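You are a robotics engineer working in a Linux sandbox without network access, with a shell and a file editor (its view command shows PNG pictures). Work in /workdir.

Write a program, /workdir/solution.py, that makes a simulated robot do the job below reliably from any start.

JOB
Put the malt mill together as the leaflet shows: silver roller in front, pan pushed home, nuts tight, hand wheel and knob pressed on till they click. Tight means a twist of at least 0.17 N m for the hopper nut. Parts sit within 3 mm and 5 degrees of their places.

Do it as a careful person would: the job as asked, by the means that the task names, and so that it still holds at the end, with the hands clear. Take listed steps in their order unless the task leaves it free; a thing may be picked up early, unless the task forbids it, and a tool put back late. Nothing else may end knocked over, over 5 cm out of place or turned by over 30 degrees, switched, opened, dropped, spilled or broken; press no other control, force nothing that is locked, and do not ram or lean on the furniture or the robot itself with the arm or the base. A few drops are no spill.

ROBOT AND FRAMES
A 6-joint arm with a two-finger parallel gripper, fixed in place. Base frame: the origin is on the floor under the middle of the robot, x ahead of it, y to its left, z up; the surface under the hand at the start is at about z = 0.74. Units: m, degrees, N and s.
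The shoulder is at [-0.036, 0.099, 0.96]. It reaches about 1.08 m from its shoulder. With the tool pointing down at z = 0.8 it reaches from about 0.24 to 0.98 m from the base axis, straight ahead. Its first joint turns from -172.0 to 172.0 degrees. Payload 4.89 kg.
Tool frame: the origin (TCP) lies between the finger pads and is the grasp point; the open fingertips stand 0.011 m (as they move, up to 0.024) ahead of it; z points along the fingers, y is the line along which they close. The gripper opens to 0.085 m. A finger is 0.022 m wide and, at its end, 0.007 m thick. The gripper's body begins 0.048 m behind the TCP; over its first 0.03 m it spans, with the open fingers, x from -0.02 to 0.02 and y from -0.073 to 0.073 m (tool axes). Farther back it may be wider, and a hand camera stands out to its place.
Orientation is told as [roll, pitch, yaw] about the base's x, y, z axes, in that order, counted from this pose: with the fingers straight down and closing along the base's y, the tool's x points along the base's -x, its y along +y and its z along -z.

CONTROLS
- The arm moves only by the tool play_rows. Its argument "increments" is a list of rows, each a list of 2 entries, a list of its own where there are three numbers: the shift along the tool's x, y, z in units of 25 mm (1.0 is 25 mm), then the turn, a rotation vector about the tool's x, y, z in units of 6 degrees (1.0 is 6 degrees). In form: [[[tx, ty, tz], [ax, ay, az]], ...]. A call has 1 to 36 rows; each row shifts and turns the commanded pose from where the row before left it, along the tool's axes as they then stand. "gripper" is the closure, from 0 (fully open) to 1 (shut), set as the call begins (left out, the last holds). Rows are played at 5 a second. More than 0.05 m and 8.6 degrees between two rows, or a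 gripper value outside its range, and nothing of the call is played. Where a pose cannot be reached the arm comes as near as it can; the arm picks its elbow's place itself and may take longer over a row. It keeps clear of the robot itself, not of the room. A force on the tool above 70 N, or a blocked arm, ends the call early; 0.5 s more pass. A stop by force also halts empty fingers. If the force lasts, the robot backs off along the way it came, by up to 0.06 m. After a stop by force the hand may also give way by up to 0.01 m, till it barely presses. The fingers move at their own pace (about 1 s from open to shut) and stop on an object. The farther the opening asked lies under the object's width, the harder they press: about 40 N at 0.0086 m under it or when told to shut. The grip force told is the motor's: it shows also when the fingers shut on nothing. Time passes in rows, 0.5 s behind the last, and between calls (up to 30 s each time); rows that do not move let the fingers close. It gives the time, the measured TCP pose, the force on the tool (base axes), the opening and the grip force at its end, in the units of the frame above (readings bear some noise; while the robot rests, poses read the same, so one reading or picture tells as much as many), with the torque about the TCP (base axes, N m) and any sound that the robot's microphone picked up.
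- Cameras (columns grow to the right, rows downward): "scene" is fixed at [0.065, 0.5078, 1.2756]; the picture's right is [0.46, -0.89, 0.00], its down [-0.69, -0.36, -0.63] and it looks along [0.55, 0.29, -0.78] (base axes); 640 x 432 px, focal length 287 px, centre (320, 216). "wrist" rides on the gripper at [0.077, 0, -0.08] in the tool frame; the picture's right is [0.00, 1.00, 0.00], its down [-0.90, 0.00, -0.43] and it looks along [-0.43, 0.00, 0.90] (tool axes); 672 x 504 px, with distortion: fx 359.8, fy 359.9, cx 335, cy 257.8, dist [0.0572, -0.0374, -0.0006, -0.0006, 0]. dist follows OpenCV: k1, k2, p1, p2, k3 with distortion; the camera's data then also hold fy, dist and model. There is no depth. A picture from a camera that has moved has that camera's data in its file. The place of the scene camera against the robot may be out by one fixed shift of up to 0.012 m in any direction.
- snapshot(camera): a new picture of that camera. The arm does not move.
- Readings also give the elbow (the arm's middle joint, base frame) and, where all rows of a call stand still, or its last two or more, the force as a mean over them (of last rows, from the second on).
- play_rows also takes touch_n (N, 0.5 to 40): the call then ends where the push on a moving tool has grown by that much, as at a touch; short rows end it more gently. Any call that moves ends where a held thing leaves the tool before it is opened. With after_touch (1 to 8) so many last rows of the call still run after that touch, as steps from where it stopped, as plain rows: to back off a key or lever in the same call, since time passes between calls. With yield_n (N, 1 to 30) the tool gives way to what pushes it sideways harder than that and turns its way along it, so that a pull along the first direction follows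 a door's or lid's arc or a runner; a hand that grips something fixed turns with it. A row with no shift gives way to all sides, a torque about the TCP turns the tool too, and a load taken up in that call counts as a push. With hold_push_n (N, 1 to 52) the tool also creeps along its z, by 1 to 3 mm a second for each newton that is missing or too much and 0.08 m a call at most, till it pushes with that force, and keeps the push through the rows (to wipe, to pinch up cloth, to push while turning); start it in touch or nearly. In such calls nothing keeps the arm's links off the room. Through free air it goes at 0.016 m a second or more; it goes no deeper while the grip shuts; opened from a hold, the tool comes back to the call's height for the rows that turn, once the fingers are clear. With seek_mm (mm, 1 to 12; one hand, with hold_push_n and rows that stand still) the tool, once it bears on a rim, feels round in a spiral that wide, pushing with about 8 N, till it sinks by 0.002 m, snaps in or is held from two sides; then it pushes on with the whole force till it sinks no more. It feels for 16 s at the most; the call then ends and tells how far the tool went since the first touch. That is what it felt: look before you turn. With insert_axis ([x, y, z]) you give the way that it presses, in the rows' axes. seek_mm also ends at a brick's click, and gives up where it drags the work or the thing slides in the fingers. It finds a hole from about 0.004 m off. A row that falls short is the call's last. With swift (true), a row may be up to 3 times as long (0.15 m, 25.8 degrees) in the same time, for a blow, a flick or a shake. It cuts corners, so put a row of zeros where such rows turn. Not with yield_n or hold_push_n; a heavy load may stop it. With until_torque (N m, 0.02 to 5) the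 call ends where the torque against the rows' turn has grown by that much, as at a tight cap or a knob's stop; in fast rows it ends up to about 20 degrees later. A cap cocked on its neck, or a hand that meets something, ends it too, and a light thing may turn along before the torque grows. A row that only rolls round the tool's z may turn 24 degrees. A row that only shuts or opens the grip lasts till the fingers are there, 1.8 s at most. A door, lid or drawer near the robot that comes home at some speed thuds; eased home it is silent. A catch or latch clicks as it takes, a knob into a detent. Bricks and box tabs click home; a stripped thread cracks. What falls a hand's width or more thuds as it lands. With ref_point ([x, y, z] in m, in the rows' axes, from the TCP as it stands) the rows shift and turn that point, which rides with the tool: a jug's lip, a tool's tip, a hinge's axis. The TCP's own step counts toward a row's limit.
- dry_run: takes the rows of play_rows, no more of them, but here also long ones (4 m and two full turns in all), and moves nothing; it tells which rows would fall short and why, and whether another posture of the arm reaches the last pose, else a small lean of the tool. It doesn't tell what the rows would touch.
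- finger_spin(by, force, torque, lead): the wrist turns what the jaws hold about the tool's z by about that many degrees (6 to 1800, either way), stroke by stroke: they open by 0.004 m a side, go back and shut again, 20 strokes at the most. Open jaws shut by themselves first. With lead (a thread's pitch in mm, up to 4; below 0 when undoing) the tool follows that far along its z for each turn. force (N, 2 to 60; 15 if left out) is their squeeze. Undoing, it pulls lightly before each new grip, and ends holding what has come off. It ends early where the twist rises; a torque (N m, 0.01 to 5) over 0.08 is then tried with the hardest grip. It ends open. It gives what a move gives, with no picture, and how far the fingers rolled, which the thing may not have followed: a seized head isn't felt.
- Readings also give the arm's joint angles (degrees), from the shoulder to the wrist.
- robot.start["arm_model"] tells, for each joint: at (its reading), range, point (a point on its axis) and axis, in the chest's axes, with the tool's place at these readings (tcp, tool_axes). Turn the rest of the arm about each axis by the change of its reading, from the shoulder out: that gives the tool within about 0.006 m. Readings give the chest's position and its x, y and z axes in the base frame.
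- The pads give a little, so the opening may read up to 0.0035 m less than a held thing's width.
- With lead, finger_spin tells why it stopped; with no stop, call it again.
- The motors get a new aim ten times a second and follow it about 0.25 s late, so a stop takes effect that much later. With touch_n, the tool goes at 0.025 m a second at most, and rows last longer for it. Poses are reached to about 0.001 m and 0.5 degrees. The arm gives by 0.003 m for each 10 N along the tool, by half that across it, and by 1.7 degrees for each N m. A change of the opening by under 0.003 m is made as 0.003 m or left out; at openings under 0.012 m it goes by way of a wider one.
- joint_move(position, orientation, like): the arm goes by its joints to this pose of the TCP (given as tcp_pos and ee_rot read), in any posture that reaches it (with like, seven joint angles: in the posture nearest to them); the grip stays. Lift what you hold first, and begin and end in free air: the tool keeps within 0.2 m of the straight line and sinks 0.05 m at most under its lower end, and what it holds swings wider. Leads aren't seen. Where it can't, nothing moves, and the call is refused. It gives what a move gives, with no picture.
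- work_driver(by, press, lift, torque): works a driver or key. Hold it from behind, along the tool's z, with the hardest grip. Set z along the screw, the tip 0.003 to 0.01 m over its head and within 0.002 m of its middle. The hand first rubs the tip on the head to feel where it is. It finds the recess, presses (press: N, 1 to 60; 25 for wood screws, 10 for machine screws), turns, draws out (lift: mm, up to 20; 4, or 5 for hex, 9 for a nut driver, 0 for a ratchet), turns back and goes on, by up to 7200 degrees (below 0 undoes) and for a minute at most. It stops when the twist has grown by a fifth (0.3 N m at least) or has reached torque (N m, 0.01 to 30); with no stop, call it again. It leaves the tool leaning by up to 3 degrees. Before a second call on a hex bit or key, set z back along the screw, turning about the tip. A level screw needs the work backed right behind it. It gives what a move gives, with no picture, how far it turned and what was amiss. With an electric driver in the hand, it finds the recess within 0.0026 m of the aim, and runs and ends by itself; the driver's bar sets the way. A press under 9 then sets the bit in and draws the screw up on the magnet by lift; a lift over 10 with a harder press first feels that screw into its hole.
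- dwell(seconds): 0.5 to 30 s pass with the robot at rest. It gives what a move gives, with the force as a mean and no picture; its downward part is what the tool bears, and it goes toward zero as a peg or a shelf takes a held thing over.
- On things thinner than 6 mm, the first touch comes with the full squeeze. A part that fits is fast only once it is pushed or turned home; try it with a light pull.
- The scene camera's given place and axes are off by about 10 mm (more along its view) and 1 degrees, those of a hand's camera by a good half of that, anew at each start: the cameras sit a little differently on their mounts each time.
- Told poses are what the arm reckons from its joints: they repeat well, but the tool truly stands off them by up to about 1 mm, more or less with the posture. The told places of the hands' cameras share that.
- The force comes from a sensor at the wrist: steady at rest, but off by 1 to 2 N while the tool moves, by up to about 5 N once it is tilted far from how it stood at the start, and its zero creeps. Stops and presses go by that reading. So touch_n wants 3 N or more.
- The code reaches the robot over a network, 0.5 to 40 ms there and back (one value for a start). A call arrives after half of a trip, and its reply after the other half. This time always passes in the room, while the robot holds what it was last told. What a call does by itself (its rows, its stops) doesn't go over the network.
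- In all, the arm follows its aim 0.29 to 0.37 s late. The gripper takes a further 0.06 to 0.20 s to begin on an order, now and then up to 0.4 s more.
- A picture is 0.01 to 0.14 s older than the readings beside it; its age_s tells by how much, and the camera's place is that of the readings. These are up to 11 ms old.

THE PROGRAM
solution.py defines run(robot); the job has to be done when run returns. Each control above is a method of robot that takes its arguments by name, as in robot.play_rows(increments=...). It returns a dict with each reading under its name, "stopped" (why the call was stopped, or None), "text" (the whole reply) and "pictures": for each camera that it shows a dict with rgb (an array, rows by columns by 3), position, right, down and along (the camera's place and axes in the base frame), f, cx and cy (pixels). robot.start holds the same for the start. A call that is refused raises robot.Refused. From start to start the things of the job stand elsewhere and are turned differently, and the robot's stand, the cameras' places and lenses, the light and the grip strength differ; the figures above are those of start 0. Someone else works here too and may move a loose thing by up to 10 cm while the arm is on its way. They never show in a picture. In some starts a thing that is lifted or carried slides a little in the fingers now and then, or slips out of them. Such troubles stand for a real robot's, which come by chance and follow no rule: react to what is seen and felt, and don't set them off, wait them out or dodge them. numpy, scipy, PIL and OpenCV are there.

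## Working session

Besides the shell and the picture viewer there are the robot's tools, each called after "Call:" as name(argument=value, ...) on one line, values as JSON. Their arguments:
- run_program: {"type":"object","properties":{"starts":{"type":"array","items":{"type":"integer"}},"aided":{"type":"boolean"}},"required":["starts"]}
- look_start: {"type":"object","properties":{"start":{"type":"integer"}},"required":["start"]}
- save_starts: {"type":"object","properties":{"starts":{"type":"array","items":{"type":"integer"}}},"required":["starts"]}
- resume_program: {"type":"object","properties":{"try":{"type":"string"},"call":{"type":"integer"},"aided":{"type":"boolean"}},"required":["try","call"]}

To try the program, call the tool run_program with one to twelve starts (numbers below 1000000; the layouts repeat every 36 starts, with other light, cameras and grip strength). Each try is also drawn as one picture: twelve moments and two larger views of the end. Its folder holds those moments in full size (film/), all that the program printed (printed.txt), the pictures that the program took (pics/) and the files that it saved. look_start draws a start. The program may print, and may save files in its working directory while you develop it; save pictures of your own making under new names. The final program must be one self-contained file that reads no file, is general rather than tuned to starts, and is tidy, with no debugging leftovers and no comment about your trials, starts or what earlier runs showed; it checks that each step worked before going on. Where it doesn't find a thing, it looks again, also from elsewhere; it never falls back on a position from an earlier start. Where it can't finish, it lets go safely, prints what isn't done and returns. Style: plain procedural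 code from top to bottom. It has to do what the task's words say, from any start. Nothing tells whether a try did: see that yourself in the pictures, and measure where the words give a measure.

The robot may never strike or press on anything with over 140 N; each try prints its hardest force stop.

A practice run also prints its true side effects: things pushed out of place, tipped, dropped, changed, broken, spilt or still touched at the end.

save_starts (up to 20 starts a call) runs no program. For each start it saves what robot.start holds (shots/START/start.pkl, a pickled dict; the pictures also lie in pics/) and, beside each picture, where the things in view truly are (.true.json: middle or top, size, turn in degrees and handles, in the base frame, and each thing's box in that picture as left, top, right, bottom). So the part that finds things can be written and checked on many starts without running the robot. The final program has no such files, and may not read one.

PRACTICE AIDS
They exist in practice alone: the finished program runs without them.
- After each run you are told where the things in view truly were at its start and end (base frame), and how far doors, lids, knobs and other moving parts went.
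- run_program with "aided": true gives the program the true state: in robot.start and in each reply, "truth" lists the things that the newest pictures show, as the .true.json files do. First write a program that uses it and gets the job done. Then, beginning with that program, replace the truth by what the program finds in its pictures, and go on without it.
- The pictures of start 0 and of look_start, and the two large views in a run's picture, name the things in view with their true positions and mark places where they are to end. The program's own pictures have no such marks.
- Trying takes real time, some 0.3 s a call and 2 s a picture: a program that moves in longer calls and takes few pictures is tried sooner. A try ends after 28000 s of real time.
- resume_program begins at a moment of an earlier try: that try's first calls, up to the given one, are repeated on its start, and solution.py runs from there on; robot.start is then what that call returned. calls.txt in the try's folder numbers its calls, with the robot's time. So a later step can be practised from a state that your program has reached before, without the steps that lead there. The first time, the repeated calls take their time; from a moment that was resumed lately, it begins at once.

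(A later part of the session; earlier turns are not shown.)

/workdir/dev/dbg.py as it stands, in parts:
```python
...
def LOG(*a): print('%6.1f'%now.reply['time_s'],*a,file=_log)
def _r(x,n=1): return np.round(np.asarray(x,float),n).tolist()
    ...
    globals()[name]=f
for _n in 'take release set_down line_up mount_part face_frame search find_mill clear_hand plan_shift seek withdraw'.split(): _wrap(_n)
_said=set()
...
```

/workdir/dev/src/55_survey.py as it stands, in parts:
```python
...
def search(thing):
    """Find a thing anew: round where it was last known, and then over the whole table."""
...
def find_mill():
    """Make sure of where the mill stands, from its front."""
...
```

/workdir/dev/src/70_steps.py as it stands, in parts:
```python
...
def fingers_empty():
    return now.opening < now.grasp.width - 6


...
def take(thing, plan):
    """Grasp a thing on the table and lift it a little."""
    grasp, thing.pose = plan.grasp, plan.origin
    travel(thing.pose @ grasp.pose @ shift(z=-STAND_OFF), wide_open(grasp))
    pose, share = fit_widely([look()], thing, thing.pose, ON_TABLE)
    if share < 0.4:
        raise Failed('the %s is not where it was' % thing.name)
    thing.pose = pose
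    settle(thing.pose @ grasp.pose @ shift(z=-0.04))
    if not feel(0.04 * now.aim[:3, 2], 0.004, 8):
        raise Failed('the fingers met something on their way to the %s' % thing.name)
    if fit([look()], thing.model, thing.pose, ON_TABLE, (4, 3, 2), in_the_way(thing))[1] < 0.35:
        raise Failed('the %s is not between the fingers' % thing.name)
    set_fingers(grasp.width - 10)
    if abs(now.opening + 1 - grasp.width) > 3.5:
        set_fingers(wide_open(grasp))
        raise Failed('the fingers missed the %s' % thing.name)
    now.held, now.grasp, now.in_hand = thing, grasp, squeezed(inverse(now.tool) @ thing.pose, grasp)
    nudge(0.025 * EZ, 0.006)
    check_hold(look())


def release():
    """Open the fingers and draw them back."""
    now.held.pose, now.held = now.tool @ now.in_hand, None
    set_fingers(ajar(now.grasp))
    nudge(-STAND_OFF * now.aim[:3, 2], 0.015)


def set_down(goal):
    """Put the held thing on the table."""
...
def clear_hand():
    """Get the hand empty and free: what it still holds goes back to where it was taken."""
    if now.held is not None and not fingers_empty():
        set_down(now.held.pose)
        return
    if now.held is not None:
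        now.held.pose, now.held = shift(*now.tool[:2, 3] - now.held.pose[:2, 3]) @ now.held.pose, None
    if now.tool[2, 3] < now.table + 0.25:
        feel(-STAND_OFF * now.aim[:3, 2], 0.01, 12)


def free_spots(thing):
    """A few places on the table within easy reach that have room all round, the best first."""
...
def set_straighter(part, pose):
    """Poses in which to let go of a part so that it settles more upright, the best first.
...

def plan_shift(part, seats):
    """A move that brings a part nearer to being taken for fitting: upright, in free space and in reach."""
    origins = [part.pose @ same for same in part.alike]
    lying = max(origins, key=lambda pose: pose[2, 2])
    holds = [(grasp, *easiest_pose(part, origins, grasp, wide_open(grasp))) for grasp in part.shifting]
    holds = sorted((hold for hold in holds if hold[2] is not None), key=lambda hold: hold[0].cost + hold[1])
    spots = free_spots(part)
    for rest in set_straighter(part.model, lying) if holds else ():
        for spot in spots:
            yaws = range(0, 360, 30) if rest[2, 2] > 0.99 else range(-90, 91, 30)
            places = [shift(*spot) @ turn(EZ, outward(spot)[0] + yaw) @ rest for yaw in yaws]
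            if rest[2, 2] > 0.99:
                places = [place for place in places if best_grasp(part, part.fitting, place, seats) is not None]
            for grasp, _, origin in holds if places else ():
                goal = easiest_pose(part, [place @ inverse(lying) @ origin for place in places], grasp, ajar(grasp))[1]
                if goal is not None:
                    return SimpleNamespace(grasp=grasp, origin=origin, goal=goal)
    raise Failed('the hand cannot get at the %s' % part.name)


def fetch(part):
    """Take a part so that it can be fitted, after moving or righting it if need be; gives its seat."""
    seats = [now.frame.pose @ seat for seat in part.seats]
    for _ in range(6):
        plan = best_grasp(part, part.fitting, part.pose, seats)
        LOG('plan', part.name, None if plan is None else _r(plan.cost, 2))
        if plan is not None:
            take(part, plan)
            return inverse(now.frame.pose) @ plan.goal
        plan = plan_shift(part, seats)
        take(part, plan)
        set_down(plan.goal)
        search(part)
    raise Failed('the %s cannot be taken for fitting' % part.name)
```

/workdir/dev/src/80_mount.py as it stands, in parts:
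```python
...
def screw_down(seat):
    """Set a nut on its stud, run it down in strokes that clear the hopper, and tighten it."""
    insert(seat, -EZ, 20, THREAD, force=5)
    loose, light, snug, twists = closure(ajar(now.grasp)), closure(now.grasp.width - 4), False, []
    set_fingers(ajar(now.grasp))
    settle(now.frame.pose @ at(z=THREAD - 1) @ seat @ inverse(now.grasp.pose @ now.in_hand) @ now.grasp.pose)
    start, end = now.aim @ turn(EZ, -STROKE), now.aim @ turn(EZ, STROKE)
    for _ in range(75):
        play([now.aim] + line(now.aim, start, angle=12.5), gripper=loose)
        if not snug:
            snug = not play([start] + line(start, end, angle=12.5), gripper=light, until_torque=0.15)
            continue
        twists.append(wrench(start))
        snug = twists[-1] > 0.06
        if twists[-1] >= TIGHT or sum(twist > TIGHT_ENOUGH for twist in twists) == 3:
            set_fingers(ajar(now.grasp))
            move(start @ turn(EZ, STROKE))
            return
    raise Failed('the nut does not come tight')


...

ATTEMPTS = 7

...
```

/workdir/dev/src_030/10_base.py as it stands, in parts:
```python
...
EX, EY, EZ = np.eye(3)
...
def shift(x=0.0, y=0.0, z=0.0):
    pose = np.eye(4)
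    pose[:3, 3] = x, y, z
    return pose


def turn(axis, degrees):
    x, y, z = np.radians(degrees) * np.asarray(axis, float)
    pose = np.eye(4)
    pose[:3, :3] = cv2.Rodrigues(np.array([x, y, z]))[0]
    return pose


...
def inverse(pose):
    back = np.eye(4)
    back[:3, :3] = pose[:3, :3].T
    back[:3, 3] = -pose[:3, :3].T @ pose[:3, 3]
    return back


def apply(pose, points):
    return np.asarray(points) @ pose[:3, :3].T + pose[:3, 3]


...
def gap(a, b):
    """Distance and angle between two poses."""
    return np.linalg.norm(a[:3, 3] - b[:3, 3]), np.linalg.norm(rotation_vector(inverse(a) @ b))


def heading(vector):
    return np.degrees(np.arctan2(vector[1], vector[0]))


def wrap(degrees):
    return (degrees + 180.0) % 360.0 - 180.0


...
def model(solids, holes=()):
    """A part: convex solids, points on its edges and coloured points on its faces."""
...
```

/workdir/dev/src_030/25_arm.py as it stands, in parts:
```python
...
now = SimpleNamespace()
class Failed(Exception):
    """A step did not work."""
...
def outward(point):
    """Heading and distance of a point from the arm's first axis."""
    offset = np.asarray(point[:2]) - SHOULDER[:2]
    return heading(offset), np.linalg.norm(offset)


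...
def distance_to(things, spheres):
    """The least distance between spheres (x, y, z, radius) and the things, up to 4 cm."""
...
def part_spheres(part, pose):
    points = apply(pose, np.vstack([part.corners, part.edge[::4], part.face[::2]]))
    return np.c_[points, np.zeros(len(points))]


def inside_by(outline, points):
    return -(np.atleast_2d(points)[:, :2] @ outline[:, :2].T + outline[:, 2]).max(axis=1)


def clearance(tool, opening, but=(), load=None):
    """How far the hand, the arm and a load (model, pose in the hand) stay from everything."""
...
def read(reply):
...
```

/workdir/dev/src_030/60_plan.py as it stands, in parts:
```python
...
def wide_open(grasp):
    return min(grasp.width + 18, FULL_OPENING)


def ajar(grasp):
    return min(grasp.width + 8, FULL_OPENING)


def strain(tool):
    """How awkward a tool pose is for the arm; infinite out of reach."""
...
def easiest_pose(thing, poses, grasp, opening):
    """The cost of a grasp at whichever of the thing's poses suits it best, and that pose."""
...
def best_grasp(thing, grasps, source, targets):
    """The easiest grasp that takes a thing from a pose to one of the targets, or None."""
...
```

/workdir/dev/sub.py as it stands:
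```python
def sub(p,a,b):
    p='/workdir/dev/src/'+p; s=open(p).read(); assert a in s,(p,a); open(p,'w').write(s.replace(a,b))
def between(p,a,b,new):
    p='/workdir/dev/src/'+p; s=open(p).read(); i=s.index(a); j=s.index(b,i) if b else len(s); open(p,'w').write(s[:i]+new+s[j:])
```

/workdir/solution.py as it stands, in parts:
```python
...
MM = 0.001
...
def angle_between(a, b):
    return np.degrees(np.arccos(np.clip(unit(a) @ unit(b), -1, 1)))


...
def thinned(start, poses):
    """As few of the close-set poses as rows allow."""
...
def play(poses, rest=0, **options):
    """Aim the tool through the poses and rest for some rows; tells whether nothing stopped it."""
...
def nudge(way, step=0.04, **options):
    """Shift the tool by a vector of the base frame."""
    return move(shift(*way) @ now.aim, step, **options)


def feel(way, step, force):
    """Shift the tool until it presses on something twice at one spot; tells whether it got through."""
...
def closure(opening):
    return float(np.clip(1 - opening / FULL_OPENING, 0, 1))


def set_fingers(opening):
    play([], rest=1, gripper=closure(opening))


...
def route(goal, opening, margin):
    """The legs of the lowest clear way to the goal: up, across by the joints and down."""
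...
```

View /workdir/dev/v.png

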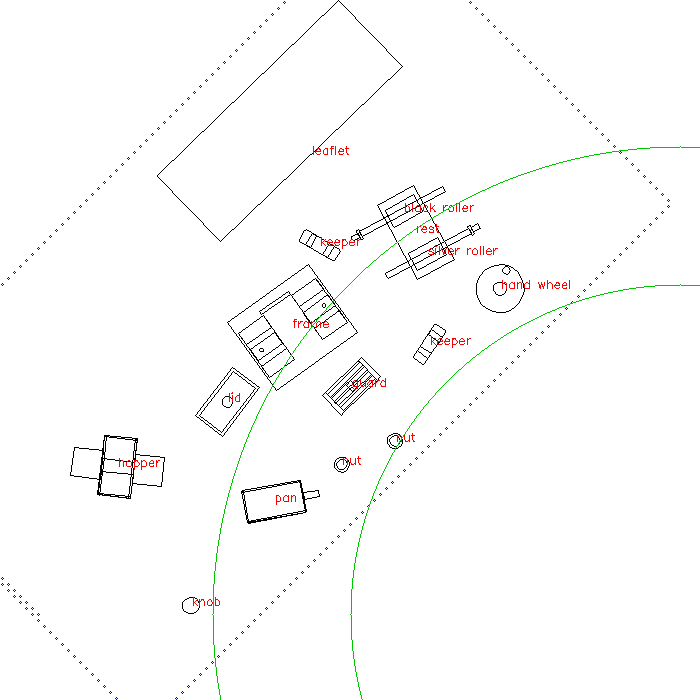

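```bash
cd /workdir && cat dev/lay.py | head -20; cat > /tmp/ed.py <<'E'
exec(open('/workdir/dev/sub.py').read())
open('/workdir/dev/src/65_frame.py','w').write('''

# ---------------------------------------------------------------- placing the frame

def frame_places():
    """Poses for the frame with its open front towards the robot, the nearest and handiest first."""
    frame, places = now.frame, []
    for x in np.arange(-0.14, 0.141, 0.02):
        for y in np.arange(-0.14, 0.141, 0.02):
            spot = frame.pose[:3, 3] + (x, y, 0)
            direction, radius = outward(spot)
            for askew in 0, -15, 15, -30, 30:
                cost = np.hypot(x, y) / 0.05 + (askew / 25) ** 2 + max(radius - 0.7, 0) / 0.025
                pose = shift(*spot) @ turn(EZ, direction + askew - 90)
                if 0.55 < radius < 0.81 and inside_by(now.outline, apply(pose, frame.model.corners)).min() > 0.03:
                    places.append((cost, pose))
    return [pose for _, pose in sorted(places, key=lambda place: place[0])]


def suits_frame(pose, margin):
    """Whether the frame has room at a pose, and the hand can work round it there."""
    frame = now.frame
    if distance_to([thing for thing in now.things if thing is not frame], part_spheres(frame.model, pose)) < margin:
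        return False
    for part in now.parts:
        ignored = [frame] + ([part] if part.name == 'pan' else now.parts)
        tools = ((pose @ seat @ grasp.pose, grasp) for seat in part.seats for grasp in part.fitting)
        if not any(strain(tool) < 3 and clearance(tool, ajar(grasp), ignored) > 0.006 for tool, grasp in tools):
            return False
    return True


def plan_frame(frame):
    """A move that turns the frame's front towards the robot, or None."""
    places = frame_places()
    for margin, farthest in (0.03, 0.78), (0.015, 0.78), (0.008, 0.81):
        for pose in places:
            if outward(pose[:3, 3])[1] < farthest and suits_frame(pose, margin):
                plan = best_grasp(frame, frame.shifting, frame.pose, [pose])
                if plan is not None:
                    return plan
    return None


def face_frame(frame):
    """Stand the frame so that its front looks towards the robot, moving parts that crowd it if need be."""
    direction, radius = outward(frame.pose[:3, 3])
    if abs(wrap(heading(frame.pose[:3, 1]) - direction)) < 30 and radius < 0.76 and suits_frame(frame.pose, 0.0):
        return
    found = [part for part in now.parts if part.pose is not None]
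    for part in sorted(found, key=lambda part: gap(part.pose, frame.pose)[0]):
        plan = plan_frame(frame)
        if plan is not None:
            take(frame, plan)
            set_down(plan.goal)
            find_mill()
            return
        move_aside(part)
    raise Failed('there is no room to turn the frame')
''')
between('70_steps.py','def plan_shift',None,'''def plan_shift(part):
    """A move that brings a part nearer to being taken for fitting: upright, in free space and in reach."""
    origins, seats = [part.pose @ same for same in part.alike], [now.frame.pose @ seat for seat in part.seats]
    lying = max(origins, key=lambda pose: pose[2, 2])
    holds = [(grasp, *easiest_pose(part, origins, grasp, wide_open(grasp))) for grasp in part.shifting]
    holds = sorted((hold for hold in holds if hold[2] is not None), key=lambda hold: hold[0].cost + hold[1])
    spots = free_spots(part)
    for rest in set_straighter(part.model, lying) if holds else ():
        for spot in spots:
            yaws = range(0, 360, 30) if rest[2, 2] > 0.99 else range(-90, 91, 30)
            places = [shift(*spot) @ turn(EZ, outward(spot)[0] + yaw) @ rest for yaw in yaws]
            if rest[2, 2] > 0.99:
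                places = [place for place in places if best_grasp(part, part.fitting, place, seats) is not None] or places
            for grasp, _, origin in holds:
                goal = easiest_pose(part, [place @ inverse(lying) @ origin for place in places], grasp, ajar(grasp))[1]
                if goal is not None:
                    return SimpleNamespace(grasp=grasp, origin=origin, goal=goal)
    raise Failed('the hand cannot get at the %s' % part.name)


def move_aside(part):
    """Put a part on a free spot of the table, as upright as the hand can set it."""
    plan = plan_shift(part)
    take(part, plan)
    set_down(plan.goal)
    search(part)


def fetch(part):
    """Take a part so that it can be fitted, after moving or righting it if need be; gives its seat."""
    seats = [now.frame.pose @ seat for seat in part.seats]
    for _ in range(6):
        plan = best_grasp(part, part.fitting, part.pose, seats)
        LOG('plan', part.name, None if plan is None else _r(plan.cost, 2))
        if plan is not None:
            take(part, plan)
            return inverse(now.frame.pose) @ plan.goal
        move_aside(part)
    raise Failed('the %s cannot be taken for fitting' % part.name)
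''')
E
python3 /tmp/ed.py; cat dev/t8.py | head -40
```

```text
import json,pickle,numpy as np
def things(s):
    T={}
    for c in ('scene','wrist'):
        for t in json.load(open(f'/workdir/shots/{s}/pics/000_{c}.true.json'))['things']:
            T[(t['name'],tuple(t['centre']))]=t
    return list(T.values())
if __name__=='__main__':
  print('s  frame r, relyaw | wheelEnd knobEnd | radii')
  for s in range(36):
    T=things(s)
    f=[t for t in T if t['name']=='mill frame'][0]
    B=np.array([0.06,0]); c=np.array(f['centre'][:2]); y=np.radians(f['yaw'])
    ex=np.array([np.cos(y),np.sin(y)]);ey=np.array([-ex[1],ex[0]])
    az=np.degrees(np.arctan2(*(c-B)[::-1]))
    r=lambda p:np.linalg.norm(np.array(p[:2])-B)
    out=[]
    for t in T[1:]:
        if r(t['centre'])>0.85 or r(t['centre'])<0.42:
            a=np.degrees(np.arctan2(t['centre'][1],t['centre'][0]-0.06))
exec(open('/workdir/dev/load.py').read())
V=runviews('025');setstate(V[103]);now.held=None
rng=np.random.default_rng(int(sys.argv[1]))
for part in now.parts:
    if part.name in('silver roller',) or part is now.parts[4] or part is now.parts[7]: continue
    keep=part.pose,part.on_mill;part.on_mill=None
    for k,rest in enumerate(part.rests):
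        if k==0: continue
        part.pose=shift(0.33,0.52,now.table)@turn(EZ,rng.uniform(0,360))@rest
        if part.name in('hopper','pan','black roller'): part.pose=shift(-.02,-0.03)@part.pose
        seats=[now.frame.pose@s for s in part.seats];out=[];t0=time.time()
        hold=[(t,t.pose) for t in now.parts if t.on_mill is not None]
        if part.name in('pan','black roller'):
            for t,_ in hold: t.pose=None
        for _ in range(5):
            out.append('t%d'%angle_between(part.pose[:3,2],EZ))
            if best_grasp(part,part.fitting,part.pose,seats) is not None: out.append('FIT');break
            try: plan=plan_shift(part,seats)
            except Failed: out.append('STUCK');break
            g=plan.goal;out.append('(w%d l%d>%d rel%d)'%(plan.grasp.width,angle_between((plan.origin@plan.grasp.pose)[:3,2],-EZ),angle_between((g@plan.grasp.pose)[:3,2],-EZ),angle_between(g[:3,2],EZ)))
            tilt=angle_between(g[:3,2],EZ)
            c=[(angle_between((r@m)[2,:3],g[2,:3]),r@m) for r in part.rests for m in part.alike if angle_between(r[2,:3],EZ)<tilt+3]
            r=min(c,key=lambda x:x[0])[1]
            yaw=max(range(0,360,5),key=lambda y:np.trace((turn(EZ,y)@r)[:3,:3].T@g[:3,:3]))
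            part.pose=shift(*apply(g,part.model.face.mean(0))[:2],now.table)@turn(EZ,yaw)@r
        for t,p in hold: t.pose=p
        print(part.name,k,' '.join(out),'%.0fs'%(time.time()-t0))
    part.pose,part.on_mill=keep
```

```bash
cd /workdir && cat > /tmp/ed.py <<'E'
exec(open('/workdir/dev/sub.py').read())
sub('70_steps.py','def plan_shift(part):','def plan_shift(part, seats):')
sub('70_steps.py',"    origins, seats = [part.pose @ same for same in part.alike], [now.frame.pose @ seat for seat in part.seats]\n","    origins = [part.pose @ same for same in part.alike]\n")
sub('70_steps.py',"""            if rest[2, 2] > 0.99:
                places = [place for place in places if best_grasp(part, part.fitting, place, seats) is not None] or places
            for grasp, _, origin in holds:""","""            if seats and rest[2, 2] > 0.99:
                places = [place for place in places if best_grasp(part, part.fitting, place, seats) is not None]
            for grasp, _, origin in holds if places else ():""")
sub('70_steps.py',"def move_aside(part):","def move_aside(part, seats=()):")
sub('70_steps.py',"    plan = plan_shift(part)\n","    plan = plan_shift(part, seats)\n")
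sub('70_steps.py',"        move_aside(part)\n","        move_aside(part, seats)\n")
sub('70_steps.py',"""    nudge(0.025 * EZ, 0.006)
""","""    if not feel(0.025 * EZ, 0.005, 40 if thing is now.frame else 14) and not fingers_empty():
        release()
        raise Failed('the %s is stuck' % thing.name)
""")
sub('70_steps.py',"""    if now.held is not None and not fingers_empty():
        set_down(now.held.pose)
        return
    if now.held is not None:
        now.held.pose, now.held = shift(*now.tool[:2, 3] - now.held.pose[:2, 3]) @ now.held.pose, None
    if now.tool""","""    if now.held is not None and not fingers_empty():
        try:
            return set_down(now.held.pose)
        except Failed:
            if not fingers_empty():
                feel((now.table - now.tool[2, 3]) * EZ, 0.005, 8)
                return release()
    if now.held is not None:
        now.held.pose, now.held = shift(*now.tool[:2, 3] - now.held.pose[:2, 3]) @ now.held.pose, None
    if now.tool""")
sub('80_mount.py',"""    raise Failed('the nut does not come tight')""","""    release()
    raise Failed('the nut does not come tight')""")
sub('80_mount.py',"ATTEMPTS = 7","ATTEMPTS = 12")
s=open('/workdir/dev/dbg.py').read()
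s=s.replace("plan_shift seek withdraw'","plan_shift seek withdraw examine'")
open('/workdir/dev/dbg.py','w').write(s)
E
python3 /tmp/ed.py; cat > dev/stress.py <<'E'

# dev only: lets parts fall on purpose to exercise the recovery
_travel=travel; _dropped=[]; _rng=None
def travel(goal, opening=None):
    global _rng
    if _rng is None: _rng=np.random.default_rng(int(abs(now.robot.start['tcp_pos'][0])*1e4)+SEED)
    h=now.held
    if h is not None and h is not now.frame and not any(h is d for d in _dropped):
        _dropped.append(h)
        legs=route(goal,now.opening,0.016) or route(goal,now.opening,0.006)
        if legs and _rng.random()<RATE:
            poses=[now.aim]
            for leg in legs:
                if len(leg) > 1 or not np.allclose(poses[-1], leg[0], atol=1e-5): poses += thinned(poses[-1], leg) + [leg[-1]] * 2
            cut=int(_rng.integers(2,max(3,min(len(poses)-3,16))))
            if play(poses[1:cut]):
                play(poses[cut:cut+4],gripper=closure(now.grasp.width+10))
                set_fingers(max(now.grasp.width-10,0))
            LOG('DROP',h.name,cut,len(poses))
            raise Failed('dropped')
    return _travel(goal,opening)
_search=search
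def search(thing):
    _search(thing)
    T=now.robot.r.snapshot(camera='wrist').get('truth') if False else None
    LOG('FOUND',thing.name,_r(apply(inverse(now.frame.pose)@thing.pose,thing.model.middle)/MM,0),'tilt %.0f'%min(angle_between((thing.pose@s)[:3,2],EZ) for s in thing.alike))
_ps=plan_shift
def plan_shift(part,seats):
    p=_ps(part,seats); LOG('SHIFT',part.name,'w',p.grasp.width,'to tilt %.0f'%min(angle_between((p.goal@s)[:3,2],EZ) for s in part.alike)); return p
SEED,RATE=0,0.6
E
cat > dev/ssum.sh <<'E'
#!/bin/bash
# ssum.sh RUN : compact story of each try
for r in /workdir/runs/$1*; do echo "== $(basename $r | cut -d_ -f2) $(grep END $r/log.txt | cut -c1-28) $(grep -E 'Stopped|assembled|Error' $r/printed.txt | tail -1)"
grep -E 'TROUBLE|FOUND|SHIFT|> seek|crack|examined|DROP' $r/log.txt | grep -v 'dropped$' | cut -c8- | sed -E 's/, / /g; s/\.0([] ])/\1/g; s/ in row [0-9]+: the held thing left.*/LEFT/; s/^FOUND [a-z ]+/@/; s/^SHIFT [a-z ]+ w/sh/; s/ to tilt /->/; s/ tilt /t/; s/TROUBLE ([a-z ]+) \[[^]]*\]/!\1:/; s/^DROP ([a-z ]+) .*/\n\1/; s/ cpu.*//; s/^examined ([a-z ]+) [0-9] \[[^]]*\] ([0-9.]+) \[[^]]*\]/ex \1 \2/' | tr '\n' '|' | sed 's/||/\n/g; s/|/ /g' | cut -c1-${W:-420}; echo; done
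E
chmod +x dev/ssum.sh; dev/build.sh dev/dbg.py dev/stress.py; python3 -m pyflakes solution.py 2>/dev/null | head
```

```text
2052 solution.py
```

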